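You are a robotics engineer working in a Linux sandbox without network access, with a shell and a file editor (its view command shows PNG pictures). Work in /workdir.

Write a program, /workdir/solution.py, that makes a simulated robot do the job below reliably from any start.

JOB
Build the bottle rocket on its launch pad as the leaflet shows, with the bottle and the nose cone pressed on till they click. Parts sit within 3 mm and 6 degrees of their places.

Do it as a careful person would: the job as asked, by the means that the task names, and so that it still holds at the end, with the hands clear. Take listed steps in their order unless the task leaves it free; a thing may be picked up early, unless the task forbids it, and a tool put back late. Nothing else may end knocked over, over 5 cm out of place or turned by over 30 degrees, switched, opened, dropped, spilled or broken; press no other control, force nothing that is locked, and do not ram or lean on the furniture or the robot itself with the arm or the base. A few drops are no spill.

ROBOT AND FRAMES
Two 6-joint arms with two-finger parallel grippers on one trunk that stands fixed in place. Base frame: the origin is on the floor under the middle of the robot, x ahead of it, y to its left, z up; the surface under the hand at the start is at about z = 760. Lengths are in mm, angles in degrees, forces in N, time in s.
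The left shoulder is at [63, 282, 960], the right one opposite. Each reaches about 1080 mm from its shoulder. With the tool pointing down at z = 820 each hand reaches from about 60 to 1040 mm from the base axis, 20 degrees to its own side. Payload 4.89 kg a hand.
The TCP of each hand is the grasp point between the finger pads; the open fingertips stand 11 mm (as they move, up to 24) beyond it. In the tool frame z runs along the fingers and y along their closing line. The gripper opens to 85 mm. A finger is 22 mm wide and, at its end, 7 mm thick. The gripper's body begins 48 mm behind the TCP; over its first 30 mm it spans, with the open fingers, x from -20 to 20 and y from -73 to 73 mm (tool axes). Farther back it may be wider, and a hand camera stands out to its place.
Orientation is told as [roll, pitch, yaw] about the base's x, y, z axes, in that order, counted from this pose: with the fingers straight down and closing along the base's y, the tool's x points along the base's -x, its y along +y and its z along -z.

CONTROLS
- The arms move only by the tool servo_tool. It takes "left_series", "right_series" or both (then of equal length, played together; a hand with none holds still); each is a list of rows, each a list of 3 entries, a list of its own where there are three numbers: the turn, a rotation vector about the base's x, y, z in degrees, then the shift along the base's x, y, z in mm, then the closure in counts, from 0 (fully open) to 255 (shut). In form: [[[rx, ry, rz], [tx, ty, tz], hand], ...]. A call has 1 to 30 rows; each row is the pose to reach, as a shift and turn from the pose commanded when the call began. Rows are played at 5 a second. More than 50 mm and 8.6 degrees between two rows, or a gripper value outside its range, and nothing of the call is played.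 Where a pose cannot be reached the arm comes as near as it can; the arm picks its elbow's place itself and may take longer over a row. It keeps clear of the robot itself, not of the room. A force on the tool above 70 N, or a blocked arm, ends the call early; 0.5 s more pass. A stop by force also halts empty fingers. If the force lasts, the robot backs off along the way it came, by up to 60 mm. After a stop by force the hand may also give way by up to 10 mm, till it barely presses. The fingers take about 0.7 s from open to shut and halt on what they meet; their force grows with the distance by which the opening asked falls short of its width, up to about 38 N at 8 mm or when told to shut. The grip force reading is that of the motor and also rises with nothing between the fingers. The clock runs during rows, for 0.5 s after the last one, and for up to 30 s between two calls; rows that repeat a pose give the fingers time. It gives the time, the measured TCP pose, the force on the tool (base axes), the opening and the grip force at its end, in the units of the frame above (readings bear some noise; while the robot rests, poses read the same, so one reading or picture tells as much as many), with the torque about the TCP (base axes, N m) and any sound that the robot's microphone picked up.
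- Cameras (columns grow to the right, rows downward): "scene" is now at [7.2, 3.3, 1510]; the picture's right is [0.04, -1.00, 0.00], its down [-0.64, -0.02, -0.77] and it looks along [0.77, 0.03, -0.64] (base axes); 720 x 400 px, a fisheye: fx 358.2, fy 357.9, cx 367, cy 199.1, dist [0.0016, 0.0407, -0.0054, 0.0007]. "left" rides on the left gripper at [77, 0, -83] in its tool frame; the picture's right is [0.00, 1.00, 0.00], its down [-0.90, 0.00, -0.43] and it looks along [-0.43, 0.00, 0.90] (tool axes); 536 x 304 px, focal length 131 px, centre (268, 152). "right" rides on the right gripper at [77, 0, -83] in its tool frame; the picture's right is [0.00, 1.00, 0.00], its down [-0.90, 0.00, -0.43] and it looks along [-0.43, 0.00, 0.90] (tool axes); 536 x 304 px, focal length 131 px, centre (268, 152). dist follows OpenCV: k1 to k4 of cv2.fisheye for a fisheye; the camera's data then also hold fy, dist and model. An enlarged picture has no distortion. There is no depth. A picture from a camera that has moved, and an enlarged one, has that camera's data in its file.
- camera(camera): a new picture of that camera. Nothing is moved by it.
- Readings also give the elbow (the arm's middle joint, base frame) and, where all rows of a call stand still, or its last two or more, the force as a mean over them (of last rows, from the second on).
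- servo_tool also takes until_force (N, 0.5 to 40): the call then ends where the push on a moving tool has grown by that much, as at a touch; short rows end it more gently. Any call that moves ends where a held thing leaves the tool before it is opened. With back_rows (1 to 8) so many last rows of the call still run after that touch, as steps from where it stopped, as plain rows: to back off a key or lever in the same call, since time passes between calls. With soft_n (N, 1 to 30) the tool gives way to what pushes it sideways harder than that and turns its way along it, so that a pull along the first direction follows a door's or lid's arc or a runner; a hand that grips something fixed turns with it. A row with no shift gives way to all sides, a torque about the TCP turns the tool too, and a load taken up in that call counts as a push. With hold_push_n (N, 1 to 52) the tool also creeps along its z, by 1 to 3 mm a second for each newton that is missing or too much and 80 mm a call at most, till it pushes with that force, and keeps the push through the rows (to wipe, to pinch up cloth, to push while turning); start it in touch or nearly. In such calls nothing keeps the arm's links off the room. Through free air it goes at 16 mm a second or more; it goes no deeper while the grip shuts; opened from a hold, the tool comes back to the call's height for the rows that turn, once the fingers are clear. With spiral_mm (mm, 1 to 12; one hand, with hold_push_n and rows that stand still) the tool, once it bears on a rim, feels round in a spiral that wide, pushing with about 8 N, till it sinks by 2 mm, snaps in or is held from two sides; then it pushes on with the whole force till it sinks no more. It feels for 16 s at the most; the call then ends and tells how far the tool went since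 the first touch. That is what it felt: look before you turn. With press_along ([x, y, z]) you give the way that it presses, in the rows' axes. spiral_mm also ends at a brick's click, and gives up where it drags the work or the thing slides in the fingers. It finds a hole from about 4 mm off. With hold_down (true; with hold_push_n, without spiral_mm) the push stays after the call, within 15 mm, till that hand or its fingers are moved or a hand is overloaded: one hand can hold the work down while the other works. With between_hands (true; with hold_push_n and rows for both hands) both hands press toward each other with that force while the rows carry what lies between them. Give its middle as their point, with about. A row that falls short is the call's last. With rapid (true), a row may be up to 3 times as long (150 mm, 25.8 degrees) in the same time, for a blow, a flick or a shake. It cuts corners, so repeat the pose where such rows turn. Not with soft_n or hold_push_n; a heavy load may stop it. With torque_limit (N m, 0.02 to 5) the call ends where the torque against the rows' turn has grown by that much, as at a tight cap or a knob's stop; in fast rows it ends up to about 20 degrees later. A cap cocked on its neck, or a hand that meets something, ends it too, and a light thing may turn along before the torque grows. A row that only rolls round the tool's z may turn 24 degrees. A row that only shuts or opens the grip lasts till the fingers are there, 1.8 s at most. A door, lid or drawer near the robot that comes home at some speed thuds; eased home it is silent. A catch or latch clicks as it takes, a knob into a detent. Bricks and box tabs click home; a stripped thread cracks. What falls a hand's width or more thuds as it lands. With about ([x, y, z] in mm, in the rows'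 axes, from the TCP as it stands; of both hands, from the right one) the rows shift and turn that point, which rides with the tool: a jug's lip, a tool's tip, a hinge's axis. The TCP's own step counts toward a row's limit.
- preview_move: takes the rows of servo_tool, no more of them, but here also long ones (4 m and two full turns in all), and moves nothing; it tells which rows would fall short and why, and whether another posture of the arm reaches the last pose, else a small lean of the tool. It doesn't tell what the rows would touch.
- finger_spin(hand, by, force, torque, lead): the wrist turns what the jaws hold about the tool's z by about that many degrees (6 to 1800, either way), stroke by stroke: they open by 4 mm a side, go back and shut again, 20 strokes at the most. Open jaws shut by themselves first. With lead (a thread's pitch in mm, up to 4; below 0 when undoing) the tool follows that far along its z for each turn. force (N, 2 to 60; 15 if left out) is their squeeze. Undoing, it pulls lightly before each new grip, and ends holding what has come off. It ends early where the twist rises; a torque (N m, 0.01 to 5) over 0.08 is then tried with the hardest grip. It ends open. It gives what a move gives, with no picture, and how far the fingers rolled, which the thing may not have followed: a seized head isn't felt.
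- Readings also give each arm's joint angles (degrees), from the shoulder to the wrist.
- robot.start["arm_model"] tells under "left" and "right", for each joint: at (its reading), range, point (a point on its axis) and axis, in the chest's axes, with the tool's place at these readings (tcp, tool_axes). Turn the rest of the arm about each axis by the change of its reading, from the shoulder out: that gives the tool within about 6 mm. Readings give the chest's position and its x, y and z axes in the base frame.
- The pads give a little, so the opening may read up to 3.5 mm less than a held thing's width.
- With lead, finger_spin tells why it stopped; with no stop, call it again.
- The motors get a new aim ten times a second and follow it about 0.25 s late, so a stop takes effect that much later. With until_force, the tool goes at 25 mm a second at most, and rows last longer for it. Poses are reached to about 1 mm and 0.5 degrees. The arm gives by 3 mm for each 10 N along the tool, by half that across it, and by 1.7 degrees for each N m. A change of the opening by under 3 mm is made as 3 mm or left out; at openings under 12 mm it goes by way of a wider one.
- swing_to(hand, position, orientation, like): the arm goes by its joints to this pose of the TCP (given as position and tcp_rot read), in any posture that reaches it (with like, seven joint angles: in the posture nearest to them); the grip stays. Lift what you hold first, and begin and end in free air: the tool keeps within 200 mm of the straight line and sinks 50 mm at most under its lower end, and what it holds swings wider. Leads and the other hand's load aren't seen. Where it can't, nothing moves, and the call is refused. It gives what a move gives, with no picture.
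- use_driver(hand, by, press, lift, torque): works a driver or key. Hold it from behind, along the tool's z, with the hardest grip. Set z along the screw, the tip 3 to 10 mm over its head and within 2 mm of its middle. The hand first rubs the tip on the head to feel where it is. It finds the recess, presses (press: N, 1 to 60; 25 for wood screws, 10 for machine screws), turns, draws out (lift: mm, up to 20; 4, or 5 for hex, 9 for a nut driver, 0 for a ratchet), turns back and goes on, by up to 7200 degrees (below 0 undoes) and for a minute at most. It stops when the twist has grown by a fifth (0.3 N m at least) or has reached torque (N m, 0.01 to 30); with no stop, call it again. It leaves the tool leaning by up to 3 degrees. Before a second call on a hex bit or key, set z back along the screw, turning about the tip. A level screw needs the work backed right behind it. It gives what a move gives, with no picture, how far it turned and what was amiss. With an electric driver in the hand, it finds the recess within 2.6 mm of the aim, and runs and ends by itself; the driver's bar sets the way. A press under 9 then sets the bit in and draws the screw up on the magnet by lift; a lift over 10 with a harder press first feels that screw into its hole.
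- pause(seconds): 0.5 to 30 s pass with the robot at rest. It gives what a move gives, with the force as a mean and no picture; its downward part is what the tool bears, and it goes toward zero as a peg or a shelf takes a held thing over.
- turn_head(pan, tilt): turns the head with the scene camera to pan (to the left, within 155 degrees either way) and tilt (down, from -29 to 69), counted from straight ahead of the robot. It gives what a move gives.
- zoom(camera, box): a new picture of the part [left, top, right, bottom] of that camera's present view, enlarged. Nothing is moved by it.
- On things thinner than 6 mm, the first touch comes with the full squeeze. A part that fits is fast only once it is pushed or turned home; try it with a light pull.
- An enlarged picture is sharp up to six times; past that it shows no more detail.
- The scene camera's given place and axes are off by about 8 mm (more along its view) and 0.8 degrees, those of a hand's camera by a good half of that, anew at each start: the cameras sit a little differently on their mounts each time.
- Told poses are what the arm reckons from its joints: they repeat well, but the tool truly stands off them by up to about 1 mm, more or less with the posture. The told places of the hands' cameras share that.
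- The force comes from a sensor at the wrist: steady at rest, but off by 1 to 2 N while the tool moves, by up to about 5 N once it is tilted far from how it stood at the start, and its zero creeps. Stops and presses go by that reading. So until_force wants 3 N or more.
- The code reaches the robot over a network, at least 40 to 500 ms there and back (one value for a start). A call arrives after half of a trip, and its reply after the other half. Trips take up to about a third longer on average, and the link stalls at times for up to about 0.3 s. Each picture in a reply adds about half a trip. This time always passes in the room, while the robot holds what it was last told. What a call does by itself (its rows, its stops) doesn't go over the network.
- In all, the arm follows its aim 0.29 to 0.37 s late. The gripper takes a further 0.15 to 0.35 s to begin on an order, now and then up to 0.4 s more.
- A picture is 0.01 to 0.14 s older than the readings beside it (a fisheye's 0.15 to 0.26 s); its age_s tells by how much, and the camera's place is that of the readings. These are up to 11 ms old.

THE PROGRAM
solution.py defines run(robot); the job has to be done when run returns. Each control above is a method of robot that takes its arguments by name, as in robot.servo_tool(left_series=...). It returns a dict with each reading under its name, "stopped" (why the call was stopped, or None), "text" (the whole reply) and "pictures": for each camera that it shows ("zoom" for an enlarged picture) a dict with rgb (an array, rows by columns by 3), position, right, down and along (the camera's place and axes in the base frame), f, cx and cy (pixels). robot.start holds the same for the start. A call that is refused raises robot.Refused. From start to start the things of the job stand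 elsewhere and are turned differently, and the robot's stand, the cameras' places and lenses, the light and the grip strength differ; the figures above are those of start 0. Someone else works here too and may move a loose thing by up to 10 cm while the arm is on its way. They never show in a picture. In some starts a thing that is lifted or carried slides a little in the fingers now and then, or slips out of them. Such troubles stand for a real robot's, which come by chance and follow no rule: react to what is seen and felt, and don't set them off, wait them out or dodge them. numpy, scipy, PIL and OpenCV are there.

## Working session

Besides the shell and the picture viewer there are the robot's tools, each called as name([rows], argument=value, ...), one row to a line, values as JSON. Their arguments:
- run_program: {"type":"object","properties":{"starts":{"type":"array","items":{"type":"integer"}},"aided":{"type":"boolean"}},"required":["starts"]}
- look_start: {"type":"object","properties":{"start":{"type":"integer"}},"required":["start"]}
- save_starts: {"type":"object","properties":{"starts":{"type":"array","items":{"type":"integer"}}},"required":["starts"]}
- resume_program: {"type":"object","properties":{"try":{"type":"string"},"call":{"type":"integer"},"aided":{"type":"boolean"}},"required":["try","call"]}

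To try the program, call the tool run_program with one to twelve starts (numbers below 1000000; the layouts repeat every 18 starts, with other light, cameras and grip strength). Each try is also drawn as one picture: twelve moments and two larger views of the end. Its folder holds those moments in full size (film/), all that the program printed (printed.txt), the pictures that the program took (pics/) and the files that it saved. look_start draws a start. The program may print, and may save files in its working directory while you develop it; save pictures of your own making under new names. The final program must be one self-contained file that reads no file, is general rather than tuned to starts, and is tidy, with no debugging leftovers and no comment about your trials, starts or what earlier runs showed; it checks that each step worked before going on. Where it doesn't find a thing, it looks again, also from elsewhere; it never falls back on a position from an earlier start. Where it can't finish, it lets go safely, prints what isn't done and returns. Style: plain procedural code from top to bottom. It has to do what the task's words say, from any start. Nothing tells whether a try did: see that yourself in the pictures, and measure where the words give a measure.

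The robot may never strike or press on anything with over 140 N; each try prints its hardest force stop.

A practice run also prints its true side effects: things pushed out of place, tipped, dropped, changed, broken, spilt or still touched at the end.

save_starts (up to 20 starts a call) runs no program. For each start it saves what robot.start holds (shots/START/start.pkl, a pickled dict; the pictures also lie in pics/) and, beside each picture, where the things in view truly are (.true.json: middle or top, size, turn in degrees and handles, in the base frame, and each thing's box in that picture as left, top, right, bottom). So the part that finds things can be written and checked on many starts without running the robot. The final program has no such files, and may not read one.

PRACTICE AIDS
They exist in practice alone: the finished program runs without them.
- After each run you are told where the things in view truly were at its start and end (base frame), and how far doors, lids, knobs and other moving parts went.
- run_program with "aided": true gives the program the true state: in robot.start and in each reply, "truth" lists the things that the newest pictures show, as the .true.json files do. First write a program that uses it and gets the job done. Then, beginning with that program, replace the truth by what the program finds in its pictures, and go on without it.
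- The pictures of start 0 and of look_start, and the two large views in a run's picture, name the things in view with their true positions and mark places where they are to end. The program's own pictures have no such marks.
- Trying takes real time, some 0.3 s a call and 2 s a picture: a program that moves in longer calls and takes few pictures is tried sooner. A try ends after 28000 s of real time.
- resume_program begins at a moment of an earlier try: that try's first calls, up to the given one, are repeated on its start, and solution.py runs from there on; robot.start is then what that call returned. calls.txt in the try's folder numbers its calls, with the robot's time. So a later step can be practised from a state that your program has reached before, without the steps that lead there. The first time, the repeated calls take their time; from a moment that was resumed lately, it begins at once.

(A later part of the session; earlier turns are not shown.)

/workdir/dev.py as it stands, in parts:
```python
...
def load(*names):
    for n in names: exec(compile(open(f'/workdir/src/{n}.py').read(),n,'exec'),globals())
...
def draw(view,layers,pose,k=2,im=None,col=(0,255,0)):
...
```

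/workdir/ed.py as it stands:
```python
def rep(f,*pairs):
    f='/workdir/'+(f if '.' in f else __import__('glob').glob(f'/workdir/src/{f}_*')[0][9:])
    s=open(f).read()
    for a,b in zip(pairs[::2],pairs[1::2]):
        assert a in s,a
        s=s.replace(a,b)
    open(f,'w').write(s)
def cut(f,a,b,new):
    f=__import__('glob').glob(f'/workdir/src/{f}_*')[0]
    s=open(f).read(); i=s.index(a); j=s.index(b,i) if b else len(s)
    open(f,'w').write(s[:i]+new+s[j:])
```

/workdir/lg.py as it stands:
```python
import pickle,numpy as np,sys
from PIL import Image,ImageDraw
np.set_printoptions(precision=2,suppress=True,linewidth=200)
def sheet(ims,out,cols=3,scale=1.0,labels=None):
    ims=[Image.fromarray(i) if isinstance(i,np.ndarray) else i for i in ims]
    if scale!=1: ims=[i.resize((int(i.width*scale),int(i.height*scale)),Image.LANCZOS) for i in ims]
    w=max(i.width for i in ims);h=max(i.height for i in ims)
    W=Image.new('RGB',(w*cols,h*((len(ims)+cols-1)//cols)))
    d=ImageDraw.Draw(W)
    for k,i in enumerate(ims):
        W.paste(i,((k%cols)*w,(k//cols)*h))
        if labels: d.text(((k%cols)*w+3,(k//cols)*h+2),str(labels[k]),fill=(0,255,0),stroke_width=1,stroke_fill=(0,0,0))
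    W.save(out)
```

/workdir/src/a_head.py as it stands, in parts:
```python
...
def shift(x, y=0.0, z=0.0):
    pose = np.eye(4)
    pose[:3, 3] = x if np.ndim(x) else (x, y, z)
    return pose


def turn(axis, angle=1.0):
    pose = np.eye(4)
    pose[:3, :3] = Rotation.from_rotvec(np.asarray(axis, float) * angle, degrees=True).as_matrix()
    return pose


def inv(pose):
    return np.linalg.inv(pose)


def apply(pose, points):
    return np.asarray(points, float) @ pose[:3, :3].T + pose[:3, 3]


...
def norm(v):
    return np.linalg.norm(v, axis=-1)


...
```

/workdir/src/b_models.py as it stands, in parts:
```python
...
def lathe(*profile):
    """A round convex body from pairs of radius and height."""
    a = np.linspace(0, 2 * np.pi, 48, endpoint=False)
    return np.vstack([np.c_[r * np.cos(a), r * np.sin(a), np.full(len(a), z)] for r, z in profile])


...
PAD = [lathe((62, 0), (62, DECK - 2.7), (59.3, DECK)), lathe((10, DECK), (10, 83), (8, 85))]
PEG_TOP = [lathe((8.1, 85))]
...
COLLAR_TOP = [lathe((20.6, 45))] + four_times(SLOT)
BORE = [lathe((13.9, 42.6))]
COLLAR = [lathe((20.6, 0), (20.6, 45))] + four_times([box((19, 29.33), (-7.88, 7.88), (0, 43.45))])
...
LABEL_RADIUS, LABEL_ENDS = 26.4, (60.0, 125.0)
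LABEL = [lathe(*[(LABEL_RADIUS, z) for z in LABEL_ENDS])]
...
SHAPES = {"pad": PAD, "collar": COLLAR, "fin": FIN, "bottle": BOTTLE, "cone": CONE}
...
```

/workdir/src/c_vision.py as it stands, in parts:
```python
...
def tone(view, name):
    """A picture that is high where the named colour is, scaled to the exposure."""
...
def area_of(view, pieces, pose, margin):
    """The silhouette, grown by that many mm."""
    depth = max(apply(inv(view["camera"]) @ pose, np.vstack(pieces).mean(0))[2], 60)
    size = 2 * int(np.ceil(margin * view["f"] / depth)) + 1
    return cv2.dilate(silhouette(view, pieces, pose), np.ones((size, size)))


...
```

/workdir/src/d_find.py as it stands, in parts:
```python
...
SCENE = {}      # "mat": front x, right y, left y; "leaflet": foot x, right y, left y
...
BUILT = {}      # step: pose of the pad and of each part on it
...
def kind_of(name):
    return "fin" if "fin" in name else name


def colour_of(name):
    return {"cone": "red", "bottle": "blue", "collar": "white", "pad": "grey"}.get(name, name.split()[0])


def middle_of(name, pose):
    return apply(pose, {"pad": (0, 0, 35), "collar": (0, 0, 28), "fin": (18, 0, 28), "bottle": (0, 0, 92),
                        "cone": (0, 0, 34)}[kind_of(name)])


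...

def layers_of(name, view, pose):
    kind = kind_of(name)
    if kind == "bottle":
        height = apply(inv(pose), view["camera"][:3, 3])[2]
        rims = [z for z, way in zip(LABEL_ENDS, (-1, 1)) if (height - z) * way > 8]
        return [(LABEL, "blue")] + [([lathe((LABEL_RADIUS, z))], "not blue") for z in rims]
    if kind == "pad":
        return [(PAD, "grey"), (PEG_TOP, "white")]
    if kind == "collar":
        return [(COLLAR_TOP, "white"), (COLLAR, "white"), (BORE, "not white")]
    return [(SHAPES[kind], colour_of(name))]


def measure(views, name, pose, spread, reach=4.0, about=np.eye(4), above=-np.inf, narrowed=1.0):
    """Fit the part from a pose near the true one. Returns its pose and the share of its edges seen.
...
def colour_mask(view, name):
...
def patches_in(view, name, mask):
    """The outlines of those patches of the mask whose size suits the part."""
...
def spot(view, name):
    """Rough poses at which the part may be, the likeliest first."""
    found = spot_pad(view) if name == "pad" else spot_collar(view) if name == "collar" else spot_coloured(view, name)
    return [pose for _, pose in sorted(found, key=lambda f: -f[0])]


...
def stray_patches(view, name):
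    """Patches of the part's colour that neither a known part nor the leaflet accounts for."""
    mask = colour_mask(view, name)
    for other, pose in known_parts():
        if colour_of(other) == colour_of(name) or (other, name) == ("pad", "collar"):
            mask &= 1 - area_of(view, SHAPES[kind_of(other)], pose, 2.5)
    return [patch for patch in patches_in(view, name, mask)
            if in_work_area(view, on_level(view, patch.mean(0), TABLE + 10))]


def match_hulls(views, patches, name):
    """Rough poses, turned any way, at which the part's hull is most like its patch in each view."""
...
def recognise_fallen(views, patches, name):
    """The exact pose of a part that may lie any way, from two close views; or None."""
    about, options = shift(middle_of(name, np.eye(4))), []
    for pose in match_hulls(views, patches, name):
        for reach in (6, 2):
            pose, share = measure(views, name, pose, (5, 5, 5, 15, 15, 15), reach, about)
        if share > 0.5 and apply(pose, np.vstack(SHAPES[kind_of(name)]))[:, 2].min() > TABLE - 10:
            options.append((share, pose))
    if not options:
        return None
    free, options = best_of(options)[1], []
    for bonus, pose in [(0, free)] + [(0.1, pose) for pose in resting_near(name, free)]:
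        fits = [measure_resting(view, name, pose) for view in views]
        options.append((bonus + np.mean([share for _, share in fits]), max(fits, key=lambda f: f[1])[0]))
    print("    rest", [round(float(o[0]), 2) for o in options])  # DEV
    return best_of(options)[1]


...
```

```bash
cd /workdir && cat src/i_build* ; cat x1.py; cat tail.py; cat p.sh q.sh v.py ed.py
```

```text
# ---------------------------------------------------------------- setting a part in its place

PUSH = {"collar": 8.0, "fin": 12.0, "bottle": 6.0, "cone": 8.0}
CLICKS = ("bottle", "cone")


def covered_by(view, hand, load=True):
    """The pixels that the hand's fingers and its load take up."""
    area = area_of(view, finger_pieces(opening_of(hand)), tool_pose(hand), 1.5)
    if load and hand in HELD:
        name, held = HELD[hand]
        area |= area_of(view, SHAPES[kind_of(name)], tool_pose(hand) @ held, 1)
    return area


def measure_base(robot, step, seer):
    """Note where the part stands that this step's part goes on; the rest of the rocket goes with it."""
    hand, base, _ = STEPS[step]
    old = BUILT[base]
    view = look(robot, seer, middle_of(base, old), {"pad": 150, "collar": 80, "bottle": 120}[base])
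    view["covered"] = covered_by(view, hand)
    pose, share = measure([view], base, old, (3, 3, 0.7, 0.3, 0.3, 6), 5)
    pose, share = measure([view], base, pose, (2, 2, 0.3, 0.2, 0.2, 3), 2)
    if share > 0.4:
        moved = shift(*pose[:2, 3]) @ turn(Z, heading(pose[:3, 0]) - heading(old[:3, 0])) @ shift(*-old[:2, 3])
        BUILT.update({name: moved @ place for name, place in BUILT.items()})
        BUILT[base] = pose
    return share > 0.4


def watch_place(robot, step):
    """Bring the idle hand's camera beside the step's place. Returns whether the rocket is still there."""
    hand, base, _ = STEPS[step]
    top = BUILT[base][:3, 3] + (0, 0, np.vstack(SHAPES[base])[:, 2].max())
    set_opening(robot, OTHER[hand], 85)
    go_to_see(robot, OTHER[hand], top + (0, 0, 20), 260, 45 * SIDE[hand], 58)
    return measure_base(robot, step, OTHER[hand]) or measure_base(robot, step, hand)


def side_view(robot, step):
    """A picture of the step's place by the idle hand, brought into line with the working hand's."""
    hand, base, _ = STEPS[step]
    part = tool_pose(hand) @ HELD[hand][1] if hand in HELD else place_of(step)
    ends = middle_of(base, BUILT[base]), middle_of(step, part)
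    view = look(robot, OTHER[hand], np.mean(ends, 0), norm(ends[1] - ends[0]) + 80)
    view["covered"] = covered_by(view, hand)
    seen, share = measure([view], base, BUILT[base], (2, 2, 2, 0.1, 0.1, 0.1), 4)
    if share > 0.35:
        view["camera"] = shift((BUILT[base] - seen)[:3, 3]) @ view["camera"]
    view["covered"] = covered_by(view, hand, load=False)
    return view


def line_up(robot, step, angle):
    """Bring the held part just over its place. Returns whether it is there."""
    hand = STEPS[step][0]
    for _ in range(4):
        measure_base(robot, step, hand)
        if not (still_holds(hand) and measure_held(robot, hand, [side_view(robot, step)])):
            return False
        goal = raised(place_of(step) @ turn(Z, angle), DEPTH[kind_of(step)] + 6)
        error = norm((tool_pose(hand) @ HELD[hand][1] - goal)[:3, 3] * (1, 1, 0.2))
        if error < 0.8:
            break
        move(robot, hand, goal @ inv(HELD[hand][1]), 5, until_force=5)
    return error < 2.5


def height_over(step):
    """How far the held part still is above its place."""
    hand = STEPS[step][0]
    return (tool_pose(hand) @ HELD[hand][1] - place_of(step))[2, 3]


def slide_on(robot, step, angle):
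    """Lower the lined-up part till it sits, feeling for the way in if it catches. Returns whether it went on."""
    hand, kind = STEPS[step][0], kind_of(step)
    move(robot, hand, raised(place_of(step) @ turn(Z, angle) @ inv(HELD[hand][1]), 3), 1.2, until_force=5)
    if still_holds(hand) and height_over(step) > 7:
        measure_held(robot, hand, [side_view(robot, step)])
    if still_holds(hand) and height_over(step) > 7:
        AIM.pop(hand, None)
        call(robot, "servo_tool", **{hand + "_series": [[[0, 0, 0], [0, 0, 0], CLOSURE[hand]]] * 3},
             hold_push_n=8, spiral_mm=4, press_along=[0, 0, -1])
    if not still_holds(hand) or height_over(step) > DEPTH[kind] - 10:
        return False
    move(robot, hand, raised(tool_pose(hand), -height_over(step) - 16), 1, until_force=PUSH[kind])
    return True


def set_in(robot, step):
    """Carry the held part to its place. Returns whether it has left the hand there."""
    hand, kind = STEPS[step][0], kind_of(step)
    choice = best_turn(hand, step, HELD[hand][1])
    if choice is None:
        return False
    tool = place_of(step) @ turn(Z, choice[1]) @ inv(HELD[hand][1])
    if travel(robot, hand, within_reach(hand, raised(tool, DEPTH[kind] + 40))) or not still_holds(hand):
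        return False
    if not watch_place(robot, step):
        park(robot, hand)
        find_pad(robot, OTHER[hand])
        park(robot, OTHER[hand])
        return False
    if line_up(robot, step, choice[1]) and slide_on(robot, step, choice[1]) or not still_holds(hand):
        let_go(robot, hand, WIDTH[kind])
        return True
    move(robot, hand, within_reach(hand, raised(tool_pose(hand), 35)), 5)
    return False


def press_down(robot, step, pose, forces):
    """Press on the top of the part at that pose with the shut fingers, harder each time till it clicks."""
    hand = STEPS[step][0]
    corners = apply(pose, np.vstack(SHAPES[kind_of(step)]))
    top = corners[corners[:, 2] > corners[:, 2].max() - 2].mean(0)
    balls, others, options = gripper_balls(0), obstacles(hand), []
    for yaw, lean in itertools.product(range(-40, 61, 20), (0, 10, 20, 30)):
        tool = tip_at(top, pointing(-SIDE[hand] * yaw, lean), 0, -Z)
        ease = merit(hand, [raised(tool, 14), raised(tool, 40)], balls, others)
        options.append((ease - lean / 5 - abs(yaw - 20) / 40, tool))
    choice = best_of(options)
    set_opening(robot, hand, 0)
    if choice is None or travel(robot, hand, raised(choice[1], 30)):
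        return
    tool = choice[1]
    if move(robot, hand, raised(tool, (place_of(step) - pose)[2, 3] - 10), 2, until_force=4):
        for force in forces:
            if "snap" not in SOUNDS:
                move(robot, hand, raised(tool_pose(hand), -force), force / 28, until_force=force)
    move(robot, hand, raised(tool, 30), 10)


def pose_at_place(robot, step):
    """The pose of the step's part if both hands' cameras show it upright at or over its place; else None."""
    hand, name, place = STEPS[step][0], part_of(step), place_of(step)
    views, options = [look(robot, hand, middle_of(name, place), 130), side_view(robot, step)], []
    for height in range(0, int(DEPTH[kind_of(step)]), 8):
        pose, share = measure(views, name, raised(place, height), (2, 2, 4, 2, 2, 2), 5,
                              shift(middle_of(name, np.eye(4))))
        options.append((share - height / 300, pose))
    share, pose = best_of(options)
    print("SITS", step, (pose - place)[:3, 3], rotvec(inv(place) @ pose), round(share, 2))  # DEV
    if share > 0.35 and norm((pose - place)[:2, 3]) < 4 and norm(rotvec(inv(place) @ pose)) < 6:
        return pose
    return None


def seat(robot, step):
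    """See that the part that was let go is at its place, and press it home. Returns whether it is home."""
    for forces in ((21, 28, 35), (35, 45), ()):
        pose = pose_at_place(robot, step)
        if pose is None:
            break
        BUILT[step] = pose
        if "snap" in SOUNDS if step in CLICKS else (pose - place_of(step))[2, 3] < 2.5:
            BUILT[step] = place_of(step)
            return True
        if forces:
            press_down(robot, step, pose, forces if step in CLICKS else (PUSH[kind_of(step)],))
    BUILT.pop(step, None)
    return False


def carry_out(robot, step):
    """Do one step of the leaflet and check it. Returns whether it is done."""
    hand, misses = STEPS[step][0], 0
    for _ in range(12):
        if not still_holds(hand):
            misses = 0
            if not fetch(robot, step):
                return False
            continue
        SOUNDS.clear()
        if set_in(robot, step):
            if seat(robot, step):
                return True
        elif still_holds(hand):
            misses += 1
            if misses >= 3:
                put_down(robot, hand)
    return False


def run(robot):
    READINGS.update(robot.start)
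    undone = list(STEPS)
    try:
        if get_bearings(robot):
            while undone and carry_out(robot, undone[0]):
                undone.pop(0)
        else:
            print("The mat, the leaflet or the launch pad was not found.")
    except robot.Refused as refusal:
        print("A call was refused:", refusal)
    for hand in SIDE:
        if still_holds(hand):
            put_down(robot, hand)
        park(robot, hand)
    print("Not done: " + ", ".join(undone) if undone else "The rocket is built.")


def run(robot):
    READINGS.update(robot.start)
    rng = np.random.default_rng(int(abs(robot.start['left_position'][0] * 1000 + robot.start['pictures']['left']['rgb'].sum())) + SEED)
    get_bearings(robot)
    step = TEST
    if 'fin' in step:
        carry_out(robot, 'collar')
    else:
        for s in STEPS:
            if s == step: break
            if s in ('collar', 'bottle'): FAKE[s] = BUILT[s] = place_of(s)
    hand, kind = STEPS[step][0], kind_of(step)
    for trial in range(TRIALS + 1):
        n = 0
        while n < 7 and not still_holds(hand):
            n += 1
            if not fetch(robot, step): break
        _EV.append(f"[{'ok' if still_holds(hand) else 'FAIL'}{n}#{_N[0]}]")
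        if not still_holds(hand) or trial == TRIALS: break
        if trial == 0: origin = (tool_pose(hand) @ HELD[hand][1])[:3, 3].copy(); first = tool_pose(hand) @ HELD[hand][1]
        part = rng.choice([0, rng.uniform(0, 0.75)])
        goal = place_of(step)[:3, 3] + (0, 0, DEPTH[kind] + 40)
        p = origin + (goal - origin) * part
        pose = shift(p - first[:3, 3]) @ first if trial else shift(p - origin) @ first
        if kind == 'fin' or kind == 'collar' or kind == 'cone':
            pose = shift(p + (0, 0, 12)) @ turn(Z, heading(first[:3, 0]) + rng.uniform(-90, 90) * part) @ turn((*rng.normal(size=2), 0), TILT)
        best = best_of((merit(hand, [pose @ turn(Z, a) @ inv(HELD[hand][1])], hand_balls(hand), obstacles(hand)), a) for a in TURNS[kind])
        if best: travel(robot, hand, pose @ turn(Z, best[1]) @ inv(HELD[hand][1]))
        if still_holds(hand):
            set_opening(robot, hand, opening_of(hand) + 12)
            del HELD[hand]
        call(robot, 'pause', seconds=1.5)
        if kind == 'fin' and trial == 0: HIDE.append(LOOSE[part_of(step)][0])
        print('DROPPED', trial, part)
FAKE = {}; HIDE = []
_plan_step = plan_step
def plan_step(hand, step):
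    name = part_of(step); keep = LOOSE.get(name, [])
    if HIDE:
        LOOSE[name] = [p for p in keep if p is not HIDE[0]]; LOOSE['other fin'] = HIDE[:1]
    r = _plan_step(hand, step); LOOSE[name] = keep; LOOSE.pop('other fin', None)
    return r
_ppr = plan_putting_right
def plan_putting_right(hand, name, pose):
    return None if HIDE and pose is HIDE[0] else _ppr(hand, name, pose)


# ================= dev only
import pickle as _pk, time as _tm, traceback as _tb
np.set_printoptions(precision=1, suppress=True, linewidth=220)
_EV = []; _LOG = []; _N = [0]; _TR = {}; _VIEWS = []
def wrap(a, p): return (a + p / 2) % p - p / 2
def _p(p): return np.r_[p[:3, 3], heading(p[:3, 0]), angle_between(p[:3, 2], Z)]
_call = call
def call(robot, control, **a):
    r = _call(robot, control, **a); _N[0] += 1
    if r.get('truth'): _TR['t'] = r['truth']
    if control in ('servo_tool', 'pause'):
        h = 'left' if 'left_series' in a else 'right' if 'right_series' in a else _TR.get('h', 'left'); _TR['h'] = h
        o = {k: v for k, v in a.items() if 'series' not in k}
        extra = {k: v for k, v in r.items() if not k.startswith(('left', 'right', 'chest', 'head', 'stopped')) and k not in ('pictures', 'text', 'truth', 'left_mean force', 'stopped', 'time_s') and v}
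        print(f"  #{_N[0]} t{r.get('time_s')} {h[0]} n{len(a.get(h+'_series', []))} {o or ''} p{r[h+'_position']} r{r[h+'_tcp_rot']} F{r[h+'_force']} w{r[h+'_grip_width']}/{r[h+'_gripper_force']:.0f}", r['stopped'] or '', extra or '')
        _LOG.append(r['text'])
        if 'left the tool' in (r['stopped'] or ''): _EV.append(f"DROP#{_N[0]}")
        elif r['stopped'] and 'as much as was asked' not in r['stopped']: _EV.append(f"STOP#{_N[0]}")
        if 'spiral_mm' in a: _EV.append(f"spiral#{_N[0]}")
        if r.get('heard'): _EV.append(f"{r['heard']}#{_N[0]}")
    return r
_look = look
def look(robot, hand, point, span):
    v = _look(robot, hand, point, span); v['n'] = _N[0]; v['hand'] = hand; v['truth'] = _TR.get('t'); v['fits'] = []; _VIEWS.append(v); return v
_TN = {'pad': 'launch pad', 'collar': 'fin collar', 'fin': 'rocket fin', 'cone': 'nose cone', 'bottle': 'rocket bottle'}
_CEN = {'pad': (0, 0, 42.5), 'collar': (0, 0, 22.5), 'fin': (24.1, 0, 31), 'cone': (0, 0, 36), 'bottle': (0, 0, 73.5)}
def _err(v, name, pose):
    k = kind_of(name); c = apply(pose, _CEN[k]); T = [t for t in v.get('truth') or [] if t['name'] == _TN[k]]
    if not T: return ''
    t = min(T, key=lambda t: norm(c - t['centre']))
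    return f"err{np.r_[c - t['centre'], wrap(heading(pose[:3, 0]) - t['yaw'], 90) if k in ('fin', 'collar') else 0]} tilt{t.get('tilt')}"
_measure = measure; _Q = [0]
def measure(views, name, pose, *a, **k):
    p, s = _measure(views, name, pose, *a, **k)
    if not _Q[0]:
        print(f"    see#{views[0].get('n')} {name} {_p(p)} moved{(p - pose)[:3, 3]} share {s:.2f} {_err(views[0], name, p)}")
        for view in views: view['fits'].append((name, pose, p, s))
    return p, s
def report(view, sides, name, pose, p, s):
    print(f"    held#{view.get('n')} {name} {_p(p)} moved{(p - pose)[:3, 3]} share {s:.2f} {_err(view, name, p)}")
    if norm((p - pose)[:3, 3]) > 3: _EV.append(f"{name[:3]}{norm((p - pose)[:3, 3]):.0f}#{view.get('n')}")
    for v in [view, *sides]: v['fits'].append((name, pose, p, s))
_measure_held = measure_held
def measure_held(*a):
    _Q[0] += 1; r = _measure_held(*a); _Q[0] -= 1; return r
_pose_at_place = pose_at_place
def pose_at_place(*a):
    _Q[0] += 1; r = _pose_at_place(*a); _Q[0] -= 1
    if r is not None:
        for v in _VIEWS[-2:]: v['fits'].append((part_of(a[1]), r, r, 1))
    return r
_recognise_fallen = recognise_fallen
def recognise_fallen(views, patches, name):
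    _Q[0] += 1; p = _recognise_fallen(views, patches, name)
    if p is not None:
        s = measure(views, name, p, [.01] * 6, 1)[1]
        print(f"    fallen#{views[0].get('n')} {name} {_p(p)} ny{p[2,1]:.2f} share {s:.2f} {_err(views[1], name, p)}")
        for v in views: v['fits'].append((name, p, p, s))
    else: print('    fallen: none')
    _Q[0] -= 1; return p
_recognise = recognise
def recognise(view, name):
    _Q[0] += 1; r = _recognise(view, name); _Q[0] -= 1
    print(f"    rec#{view.get('n')} {name}", *[f"{_p(p)} {_err(view, name, p)}" for p in r])
    view['fits'] += [(name, p, p, 1) for p in r]
    return r
def _trace(n, show=lambda r: r):
    f = globals()[n]
    def g(*a, **k):
        r = f(*a, **k); print(n.upper(), *[x for x in a if isinstance(x, (str, int, float))], '->', show(r))
        if r is False: _EV.append(f'{n}!#{_N[0]}')
        return r
    globals()[n] = g
for _n in _TRACE:
    if _n in globals(): _trace(_n)
_trace('plan_step', lambda r: r and (r[1][:3, 3], round(angle_between(r[1][:3, 2], -Z))))
_trace('plan_putting_right', lambda r: r and (r[0][:3, 3], r[0][:3, 2], r[1]))
_travel = travel
def travel(*a, **k):
    r = _travel(*a, **k)
    if r: print('TRAVEL', r)
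    return r
_run = run
def run(robot):
    if 'left' not in (robot.start.get('pictures') or {}) or 'right' not in robot.start['pictures']:
        robot.start['pictures'] = {h: robot.camera(camera=h)['pictures'][h] for h in SIDE}
    try: _run(robot)
    except Exception: print(_tb.format_exc())
    keep = ('rgb', 'f', 'centre', 'tool', 'camera', 'opening', 'n', 'hand', 'truth', 'fits', 'covered', 'args')
    _pk.dump(dict(views=[{k: v[k] for k in keep if k in v} for v in _VIEWS], texts=_LOG, scene=SCENE, built=BUILT, loose=LOOSE, mounts=MOUNTS), open('log.pkl', 'wb'))
    print(' ' * 1500 + 'END', list(BUILT)[-1:], _N[0], *_EV)
#!/bin/bash
# p.sh run from to
d=$(ls -d runs/$1* | head -1)
sed -e 's/; the commanded pose now lies.*got//' -e 's/the force on the tool changed by as much as was asked/TOUCH/' -e "s/{'until_force': \([0-9.]*\)}/u\1/" -e 's/  */ /g' -e 's/, /,/g' $d/printed.txt | grep -v '^\s*$' | awk -v a=${2:-0} -v b=${3:-9999} '{ if (match($0,/#[0-9]+/)) n=substr($0,RSTART+1,RLENGTH-1)+0; if (n>=a && n<=b) print }'
#!/bin/bash
./p.sh $@ | grep -v -e '^SEARCH' -e '^ END' | sed -e 's/stopped in row \([0-9]*\) ([a-z]* hand): /@\1 /' -e 's/; the commanded.*one//' -e 's/ t[0-9]*\.[0-9] / /' -e 's/PLAN_PUTTING_RIGHT/PPR/' -e 's/array//g' | cut -c1-170
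# v.py run n n n ... : draw views with fits
from dev import *
import dev
load('d_find'); from dev import *
d=glob.glob(f'runs/{sys.argv[1]}*')[0] if '_' not in sys.argv[1] else 'runs/'+sys.argv[1]
L=pickle.load(open(d+'/log.pkl','rb')); ns=[int(a) for a in sys.argv[2:] if a.isdigit()]; raw='raw' in sys.argv
ims=[];labs=[]; k=1.5 if len(ns)<=4 else 1
for v in L['views']:
    if v['n'] in ns:
        im=cv2.resize(v['rgb'],None,fx=k,fy=k,interpolation=cv2.INTER_CUBIC)
        if not raw:
            for name,p0,p,s in v['fits']: draw(v,layers_of(name,v,p),p,k,im)
        ims.append(im); labs.append(f"{v['n']} "+' '.join(f'{f[0]} {f[3]:.2f}' for f in v['fits']))
sheet(ims,'o.png',cols=min(len(ims),2 if len(ns)<=4 else 3),labels=labs)
def rep(f,*pairs):
    f='/workdir/'+(f if '.' in f else __import__('glob').glob(f'/workdir/src/{f}_*')[0][9:])
    s=open(f).read()
    for a,b in zip(pairs[::2],pairs[1::2]):
        assert a in s,a
        s=s.replace(a,b)
    open(f,'w').write(s)
def cut(f,a,b,new):
    f=__import__('glob').glob(f'/workdir/src/{f}_*')[0]
    s=open(f).read(); i=s.index(a); j=s.index(b,i) if b else len(s)
    open(f,'w').write(s[:i]+new+s[j:])
```

View /workdir/o.png

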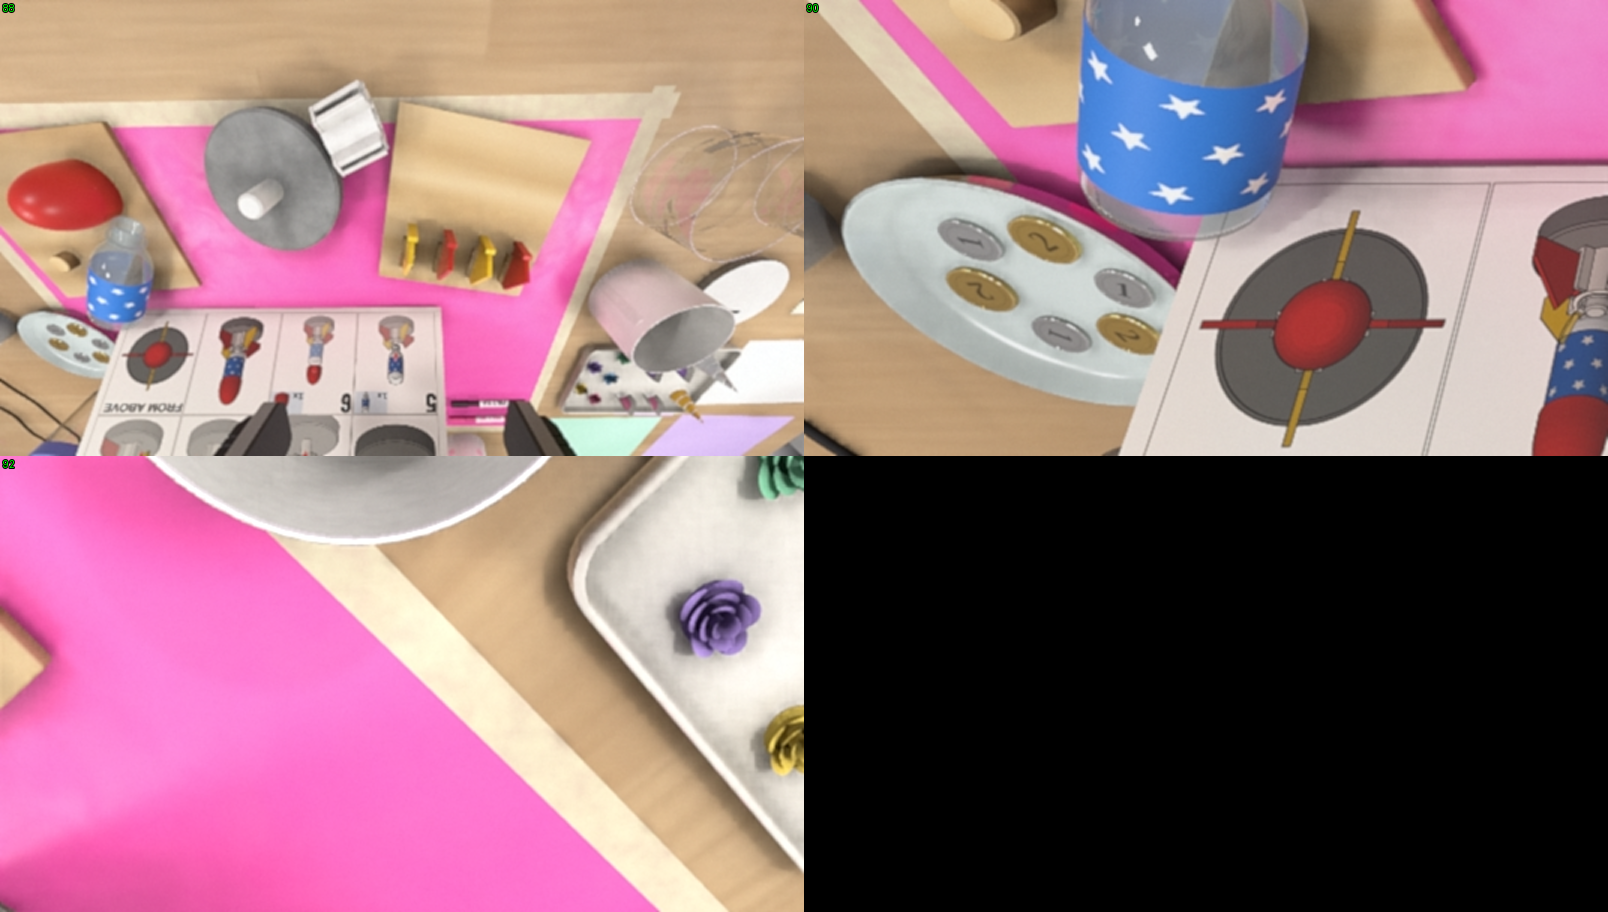

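View /workdir/o1.png

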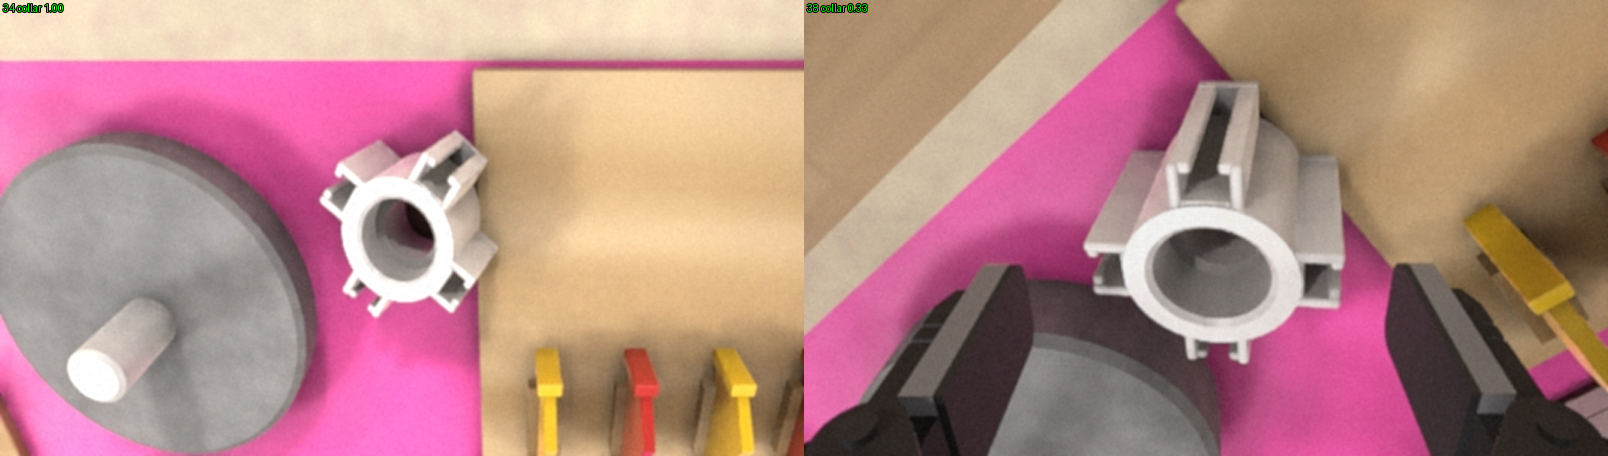

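```bash
cd /workdir; ls runs | tail -12; cat t12.py t13.py dev.py
```

```text
019_start10
019_start2
019_start3
019_start5
019_start9
020_start11
020_start13
020_start14
020_start16
021_start13
021_start14
021_start17
# offline: re-run recognise_fallen on logged pairs
from dev import *
import dev,json,time
load('d_find','e_arms','f_look','g_plan'); from dev import *
TN={'fin':'rocket fin','cone':'nose cone','collar':'fin collar'}; CEN={'collar': (0, 0, 22.5), 'fin': (24.1, 0, 31), 'cone': (0, 0, 36)}
for d in sorted(glob.glob(f'runs/{sys.argv[1]}*')):
    L=pickle.load(open(d+'/log.pkl','rb')); SCENE.update(L['scene']); V=L['views']
    for a,b in zip(V,V[1:]):
        if a['fits'] and b['fits'] and a['fits'][0][2] is b['fits'][0][2] and a['hand']==b['hand']:
            name,_,p,s=a['fits'][0]; k=kind_of(name)
            patches=[min(patches_in(v,name,colour_mask(v,name)),key=lambda c:norm(c.mean(0)-project(v,middle_of(name,p)))) for v in (a,b)]
            q=recognise_fallen([a,b],patches,name)
            t=min([t for t in b['truth'] if t['name']==TN[k]],key=lambda t:norm(apply(p,CEN[k])-t['centre']))
            print(d[-7:],a['n'],t['centre'],t['tilt'],'old',apply(p,CEN[k])-t['centre'],round(angle_between(p[:3,2],Z)),'new',q is not None and (apply(q,CEN[k])-t['centre'],round(angle_between(q[:3,2],Z)),len(boards_around([a,b],name,q))))
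from dev import *
load('d_find','e_arms','f_look','g_plan'); from dev import *
L=pickle.load(open(glob.glob(f'runs/{sys.argv[1]}*')[0]+'/log.pkl','rb')); SCENE.update(L['scene']); name=sys.argv[2]
a,b=[v for v in L['views'] if v['n'] in map(int,sys.argv[3:5])]
patches=[min(patches_in(v,name,colour_mask(v,name)),key=lambda c:norm(c.mean(0)-(268,152))) for v in (a,b)]
q=recognise_fallen([a,b],patches,name); print(q)
sheet([draw(v,layers_of(name,v,q),q,1.5) for v in (a,b)],'o.png',cols=2,labels=['',''])
import pickle,sys,glob
import numpy as np
from lg import sheet
from PIL import Image
def load(*names):
    for n in names: exec(compile(open(f'/workdir/src/{n}.py').read(),n,'exec'),globals())
load('a_head','b_models','c_vision')
def mkview(l,mount=None):
    c=l['pic']; A=np.array([c['right'],c['down'],c['along']]).T
    U,_,V=np.linalg.svd(A); A=U@V
    tool=np.eye(4); tool[:3,:3]=A@MOUNT[:3,:3].T; tool[:3,3]=l['pose'][0]
    return dict(rgb=c['rgb'],f=c['f'],centre=np.array([c['cx'],c['cy']])-.5,tool=tool,camera=tool@(MOUNT if mount is None else mount),opening=l.get('w',85.))
def draw(view,layers,pose,k=2,im=None,col=(0,255,0)):
    if im is None: im=cv2.resize(view['rgb'],None,fx=k,fy=k,interpolation=cv2.INTER_CUBIC)
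    for pieces,c in layers:
        P,n=outline(view,pieces,pose)
        if not len(P): continue
        hid=hidden_by_fingers(view,apply(pose,P))
        for (u,v),h in zip(project(view,apply(pose,P)),hid):
            cv2.circle(im,(int(round((u+.5)*k-.5)),int(round((v+.5)*k-.5))),0 if k<2 else 1,(0,255,255) if h else col,-1)
    return im
np.set_printoptions(precision=2,suppress=True,linewidth=200)
def calib(l):
    v=mkview(l); P=[apply(inv(MOUNT),p) for p in finger_pieces(v['opening'])]
    p,q=fit([v],[(P,'not bright')],v['camera'],(3,3,5,.35,.35,.35),8,fingers_hide=False)
    return MOUNT@inv(inv(v['camera'])@p)
def dataset(d):
    L=pickle.load(open(f'runs/{d}/log.pkl','rb')); T=[t for l in L for t in (l.get('truth') or [])]
    if d.startswith('004'):
        J=pickle.load(open('joint.pkl','rb')); M={h:MOUNT@shift(J[d,h][:3])@turn(J[d,h][3:]) for h in('left','right')}
    else: M={h:calib([l for l in L if l['tag']=='finger' and l['hand']==h][0]) for h in('left','right')}
    V=[]
    for l in L:
        if 'hand' in l:
            v=mkview(l,M[l['hand']]); v['tag']=l['tag']; v['hand']=l['hand']; v['truth']=l['truth']; V.append(v)
    return V,T
DS=['004_start15']+[f'005_start{s}' for s in (1,2,4,8)]
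```

```bash
cd /workdir; cp -r src src_v2; cat > /tmp/e.py <<'EOF'
from ed import *
cut('d','def layers_of','def measure(','''def layers_of(name, view, pose):
    """The outlines that the part shows in that view: convex pieces and their colour."""
    kind, eye = kind_of(name), apply(inv(pose), view["camera"][:3, 3])
    if kind == "bottle":
        rims = [z for z, way in zip(LABEL_ENDS, (-1, 1)) if (eye[2] - z) * way > 8]
        return [(LABEL, "blue")] + [([lathe((LABEL_RADIUS, z))], "not blue") for z in rims]
    if kind == "pad":
        return [(PAD, "grey"), (PEG_TOP, "white")]
    if kind == "collar" and eye[2] > 45 + 0.4 * norm(eye[:2]):
        return [(COLLAR_TOP, "white"), (COLLAR, "white"), (BORE, "not white")]
    return [(SHAPES[kind], colour_of(name))]


''')
EOF
python /tmp/e.py || PYTHONPATH=. python /tmp/e.py; python t12.py 021 2>&1 | tail -30; ./q.sh 021_start14 | grep -e fallen -e DROPPED -e TAKE | head -50
```

```text
start14 116 [726.0, 30.0, 787.0] 90 old [-0.21  0.34 -0.66] 90 new False
Traceback (most recent call last):
  File "/workdir/t12.py", line 11, in <module>
    patches=[min(patches_in(v,name,colour_mask(v,name)),key=lambda c:norm(c.mean(0)-project(v,middle_of(name,p)))) for v in (a,b)]
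             ~~~^^^^^^^^^^^^^^^^^^^^^^^^^^^^^^^^^^^^^^^^^^^^^^^^^^^^^^^^^^^^^^^^^^^^^^^^^^^^^^^^^^^^^^^^^^^^^^^^^^
ValueError: min() iterable argument is empty
TAKE left collar 58.7 -> True
DROPPED 0 0.18205845227894368
TAKE left collar 58.7 -> True
DROPPED 1 0.0
TAKE left collar 58.7 -> True
DROPPED 2 0.2162720249562075
TAKE left collar 58.7 -> True
DROPPED 3 0.6339125900603851
 fallen: none
 fallen: none
 fallen: none
 fallen#116 collar [734.5 9.6 786.4 22.6 90.2] ny-0.71 share 0.53 err[-0.2 0.3 -0.7 0.6] tilt90
TAKE left collar 52.6 -> False
 fallen: none
 fallen: none
 fallen: none
 fallen: none
 fallen#157 collar [734.2 9.4 786.5 22.6 90.2] ny-0.71 share 0.49 err[-0.5 0.2 -0.6 0.6] tilt90
TAKE left collar 52.6 -> False
 fallen: none
 fallen: none
 fallen#195 collar [734.4 9.3 786.6 22.9 90.2] ny-0.70 share 0.48 err[-0.3 0.1 -0.5 0.9] tilt90
TAKE left collar 52.6 -> False
 fallen: none
 fallen: none
 fallen: none
 fallen: none
 fallen#236 collar [734.4 9.5 786.6 23.1 90.1] ny-0.70 share 0.54 err[-0.4 0.3 -0.4 1.1] tilt90
TAKE left collar 52.6 -> True
 fallen: none
 fallen: none
 fallen: none
 fallen: none
 fallen: none
TAKE left collar 58.7 -> True
```

```bash
cd /workdir; cat > t14.py <<'EOF'
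# t14.py RUN name n1 n2 : show pair with masks and the logged fit
from dev import *
load('d_find','e_arms','f_look','g_plan'); from dev import *
L=pickle.load(open(glob.glob(f'runs/{sys.argv[1]}*')[0]+'/log.pkl','rb')); SCENE.update(L['scene']); BUILT.update(L['built']); name=sys.argv[2]
V=[v for v in L['views'] if v['n'] in map(int,sys.argv[3:])]
p=[f for v in V for f in v['fits']][0][2]
ims=[]
for v in V:
    im=draw(v,layers_of(name,v,p),p,1.5); print(v['n'],measure([v],name,p,[.01]*6,1)[1])
    for c in stray_patches(v,name): cv2.polylines(im,[(c*1.5).astype(np.int32)],True,(0,0,255))
    ims.append(im)
sheet(ims,'o.png',cols=2,labels=[str(v['n']) for v in V])
EOF
./q.sh 021_start14 100 125 | grep -v '^ #' ; python t14.py 021_start14 collar 116 118 157 159
```

```text
 fallen: none
 rec#108 collar
 rec#108 collar
 rec#109 collar
 rec#109 collar
 rec#110 collar
 fallen: none
 rest [0.55,0.66,0.42]
 fallen#116 collar [734.5 9.6 786.4 22.6 90.2] ny-0.71 share 0.53 err[-0.2 0.3 -0.7 0.6] tilt90
PLAN_STEP left collar -> None
PPR left collar -> (([-4.9,-4.9,29.8]),([ 0.5,0.5,-0.6]),52.6)
 see#123 collar [735.2 9.3 786.9 22.1 90.7] moved[ 0.7 -0.3 0.4] share 0.54 err[ 0.5 0.1 -0.4 0.1] tilt90
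TAKE left collar 52.6 -> False
116 0.9197860962566845
118 0.6923076923076923
157 0.957345971563981
159 0.8081395348837209
```

View /workdir/o.png

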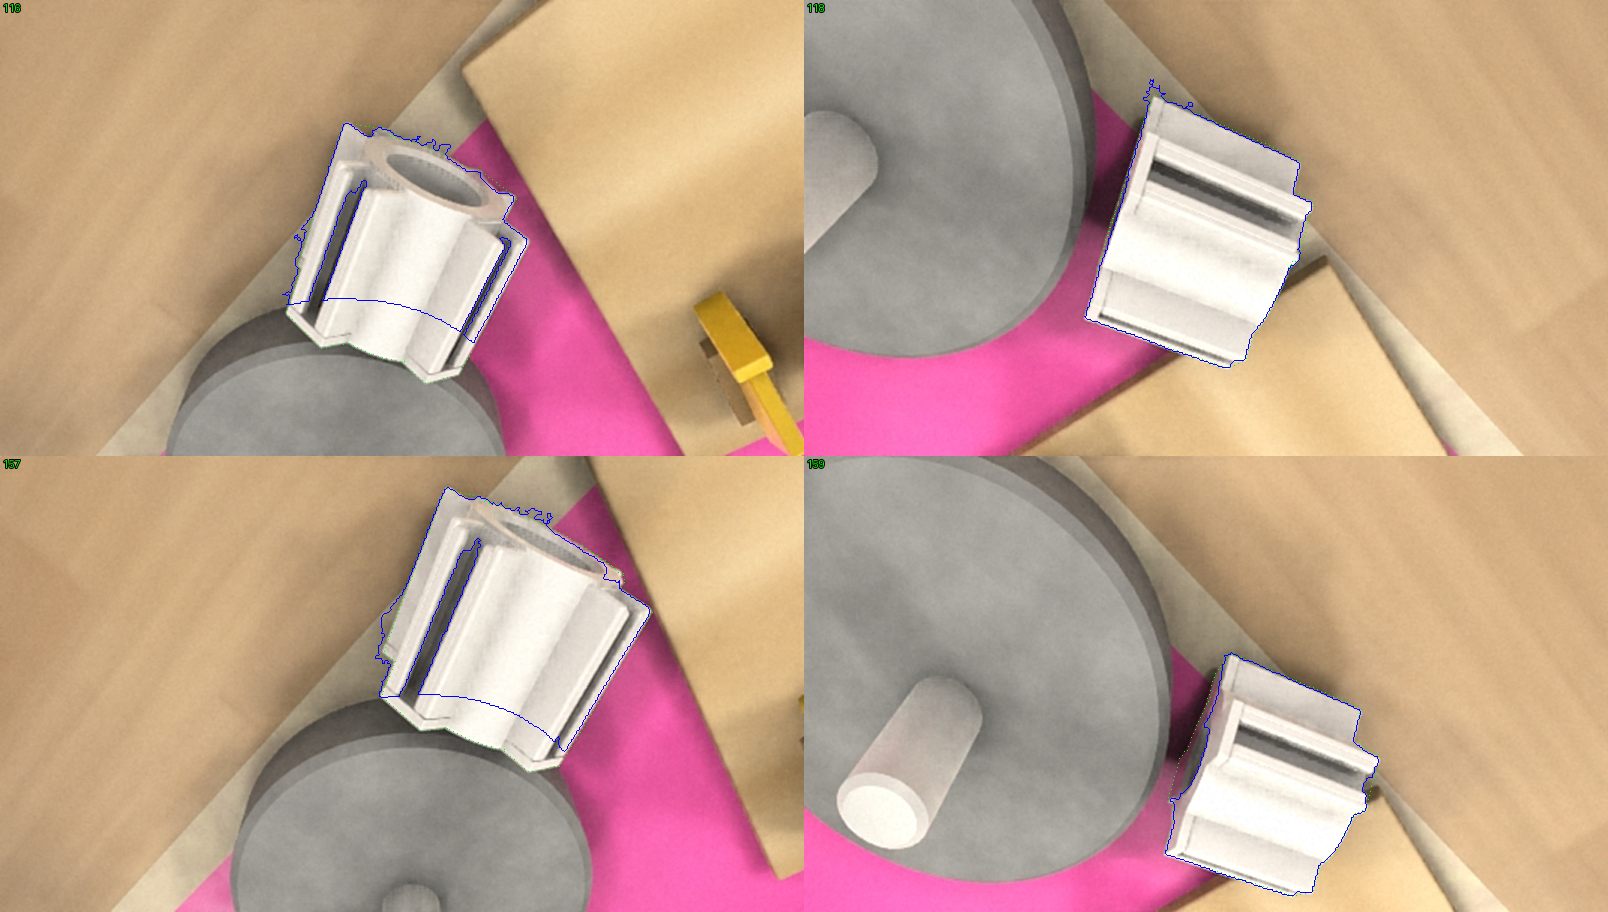

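```bash
cd /workdir; cat > /tmp/e.py <<'EOF'
from ed import *
rep('d','''        if colour_of(other) == colour_of(name) or (other, name) == ("pad", "collar"):
            mask &= 1 - area_of(view, SHAPES[kind_of(other)], pose, 2.5)
''','''        if colour_of(other) == colour_of(name):
            mask &= 1 - area_of(view, SHAPES[kind_of(other)], pose, 2.5)
        elif (other, name) == ("pad", "collar"):
            deck, peg = (area_of(view, [piece], pose, 2.5) for piece in PAD)
            mask &= 1 - (peg | deck & (tone(view, "white") < 0.75))
''',
'''    for pose in match_hulls(views, patches, name):
''','''    for pose in match_hulls(views, patches, name) + (spot(views[0], name) if name == "collar" else []):
''')
rep('t12.py',"SCENE.update(L['scene']);","SCENE.update(L['scene']); BUILT.clear(); BUILT['pad']=L['built']['pad'];","patches_in(v,name,colour_mask(v,name))","stray_patches(v,name)")
EOF
PYTHONPATH=. python /tmp/e.py; cat >> t12.py <<'EOF'
            if q is not None and k=='collar':
                ab=shift(middle_of(name,np.eye(4))); o=[]
                for f in (q,q@shift(0,0,45)@turn(X,180),q@shift(0,0,43.5)@turn(X,180)):
                    for r in (3,2): f,s=measure([a,b],name,f,(5,5,5,15,15,15),r,ab)
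                    o.append(round(s,2))
                print('   flip',o,'axis',q[:3,2],p[:3,2])
EOF
python t12.py 021 2>&1 | tail -30
```

```text
    rest [0.85, 0.95, 0.56]
start14 116 [726.0, 30.0, 787.0] 90 old [-0.21  0.34 -0.66] 90 new (array([-0.18,  0.27, -0.74]), 90, 158)
   flip [0.79, 0.73, 0.73] axis [-0.39  0.92 -0.  ] [-0.39  0.92 -0.  ]
    rest [0.92, 1.02, 0.54]
start14 157 [726.0, 30.0, 787.0] 90 old [-0.46  0.19 -0.58] 90 new (array([-0.41,  0.1 , -0.64]), 90, 161)
   flip [0.84, 0.66, 0.66] axis [-0.39  0.92 -0.  ] [-0.39  0.92 -0.  ]
    rest [0.7, 0.82, 0.47]
start14 195 [726.0, 30.0, 787.0] 90 old [-0.33  0.08 -0.49] 90 new (array([-0.1 , -0.91,  0.03]), 91, 179)
   flip [0.69, 0.87, 0.87] axis [ 0.39 -0.92 -0.02] [-0.39  0.92 -0.  ]
    rest [0.91, 1.0, 0.61]
start14 236 [726.0, 30.0, 787.0] 90 old [-0.43  0.26 -0.4 ] 90 new (array([-0.56,  0.33, -0.13]), 90, 157)
   flip [0.86, 0.68, 0.69] axis [-0.39  0.92 -0.  ] [-0.39  0.92 -0.  ]
```

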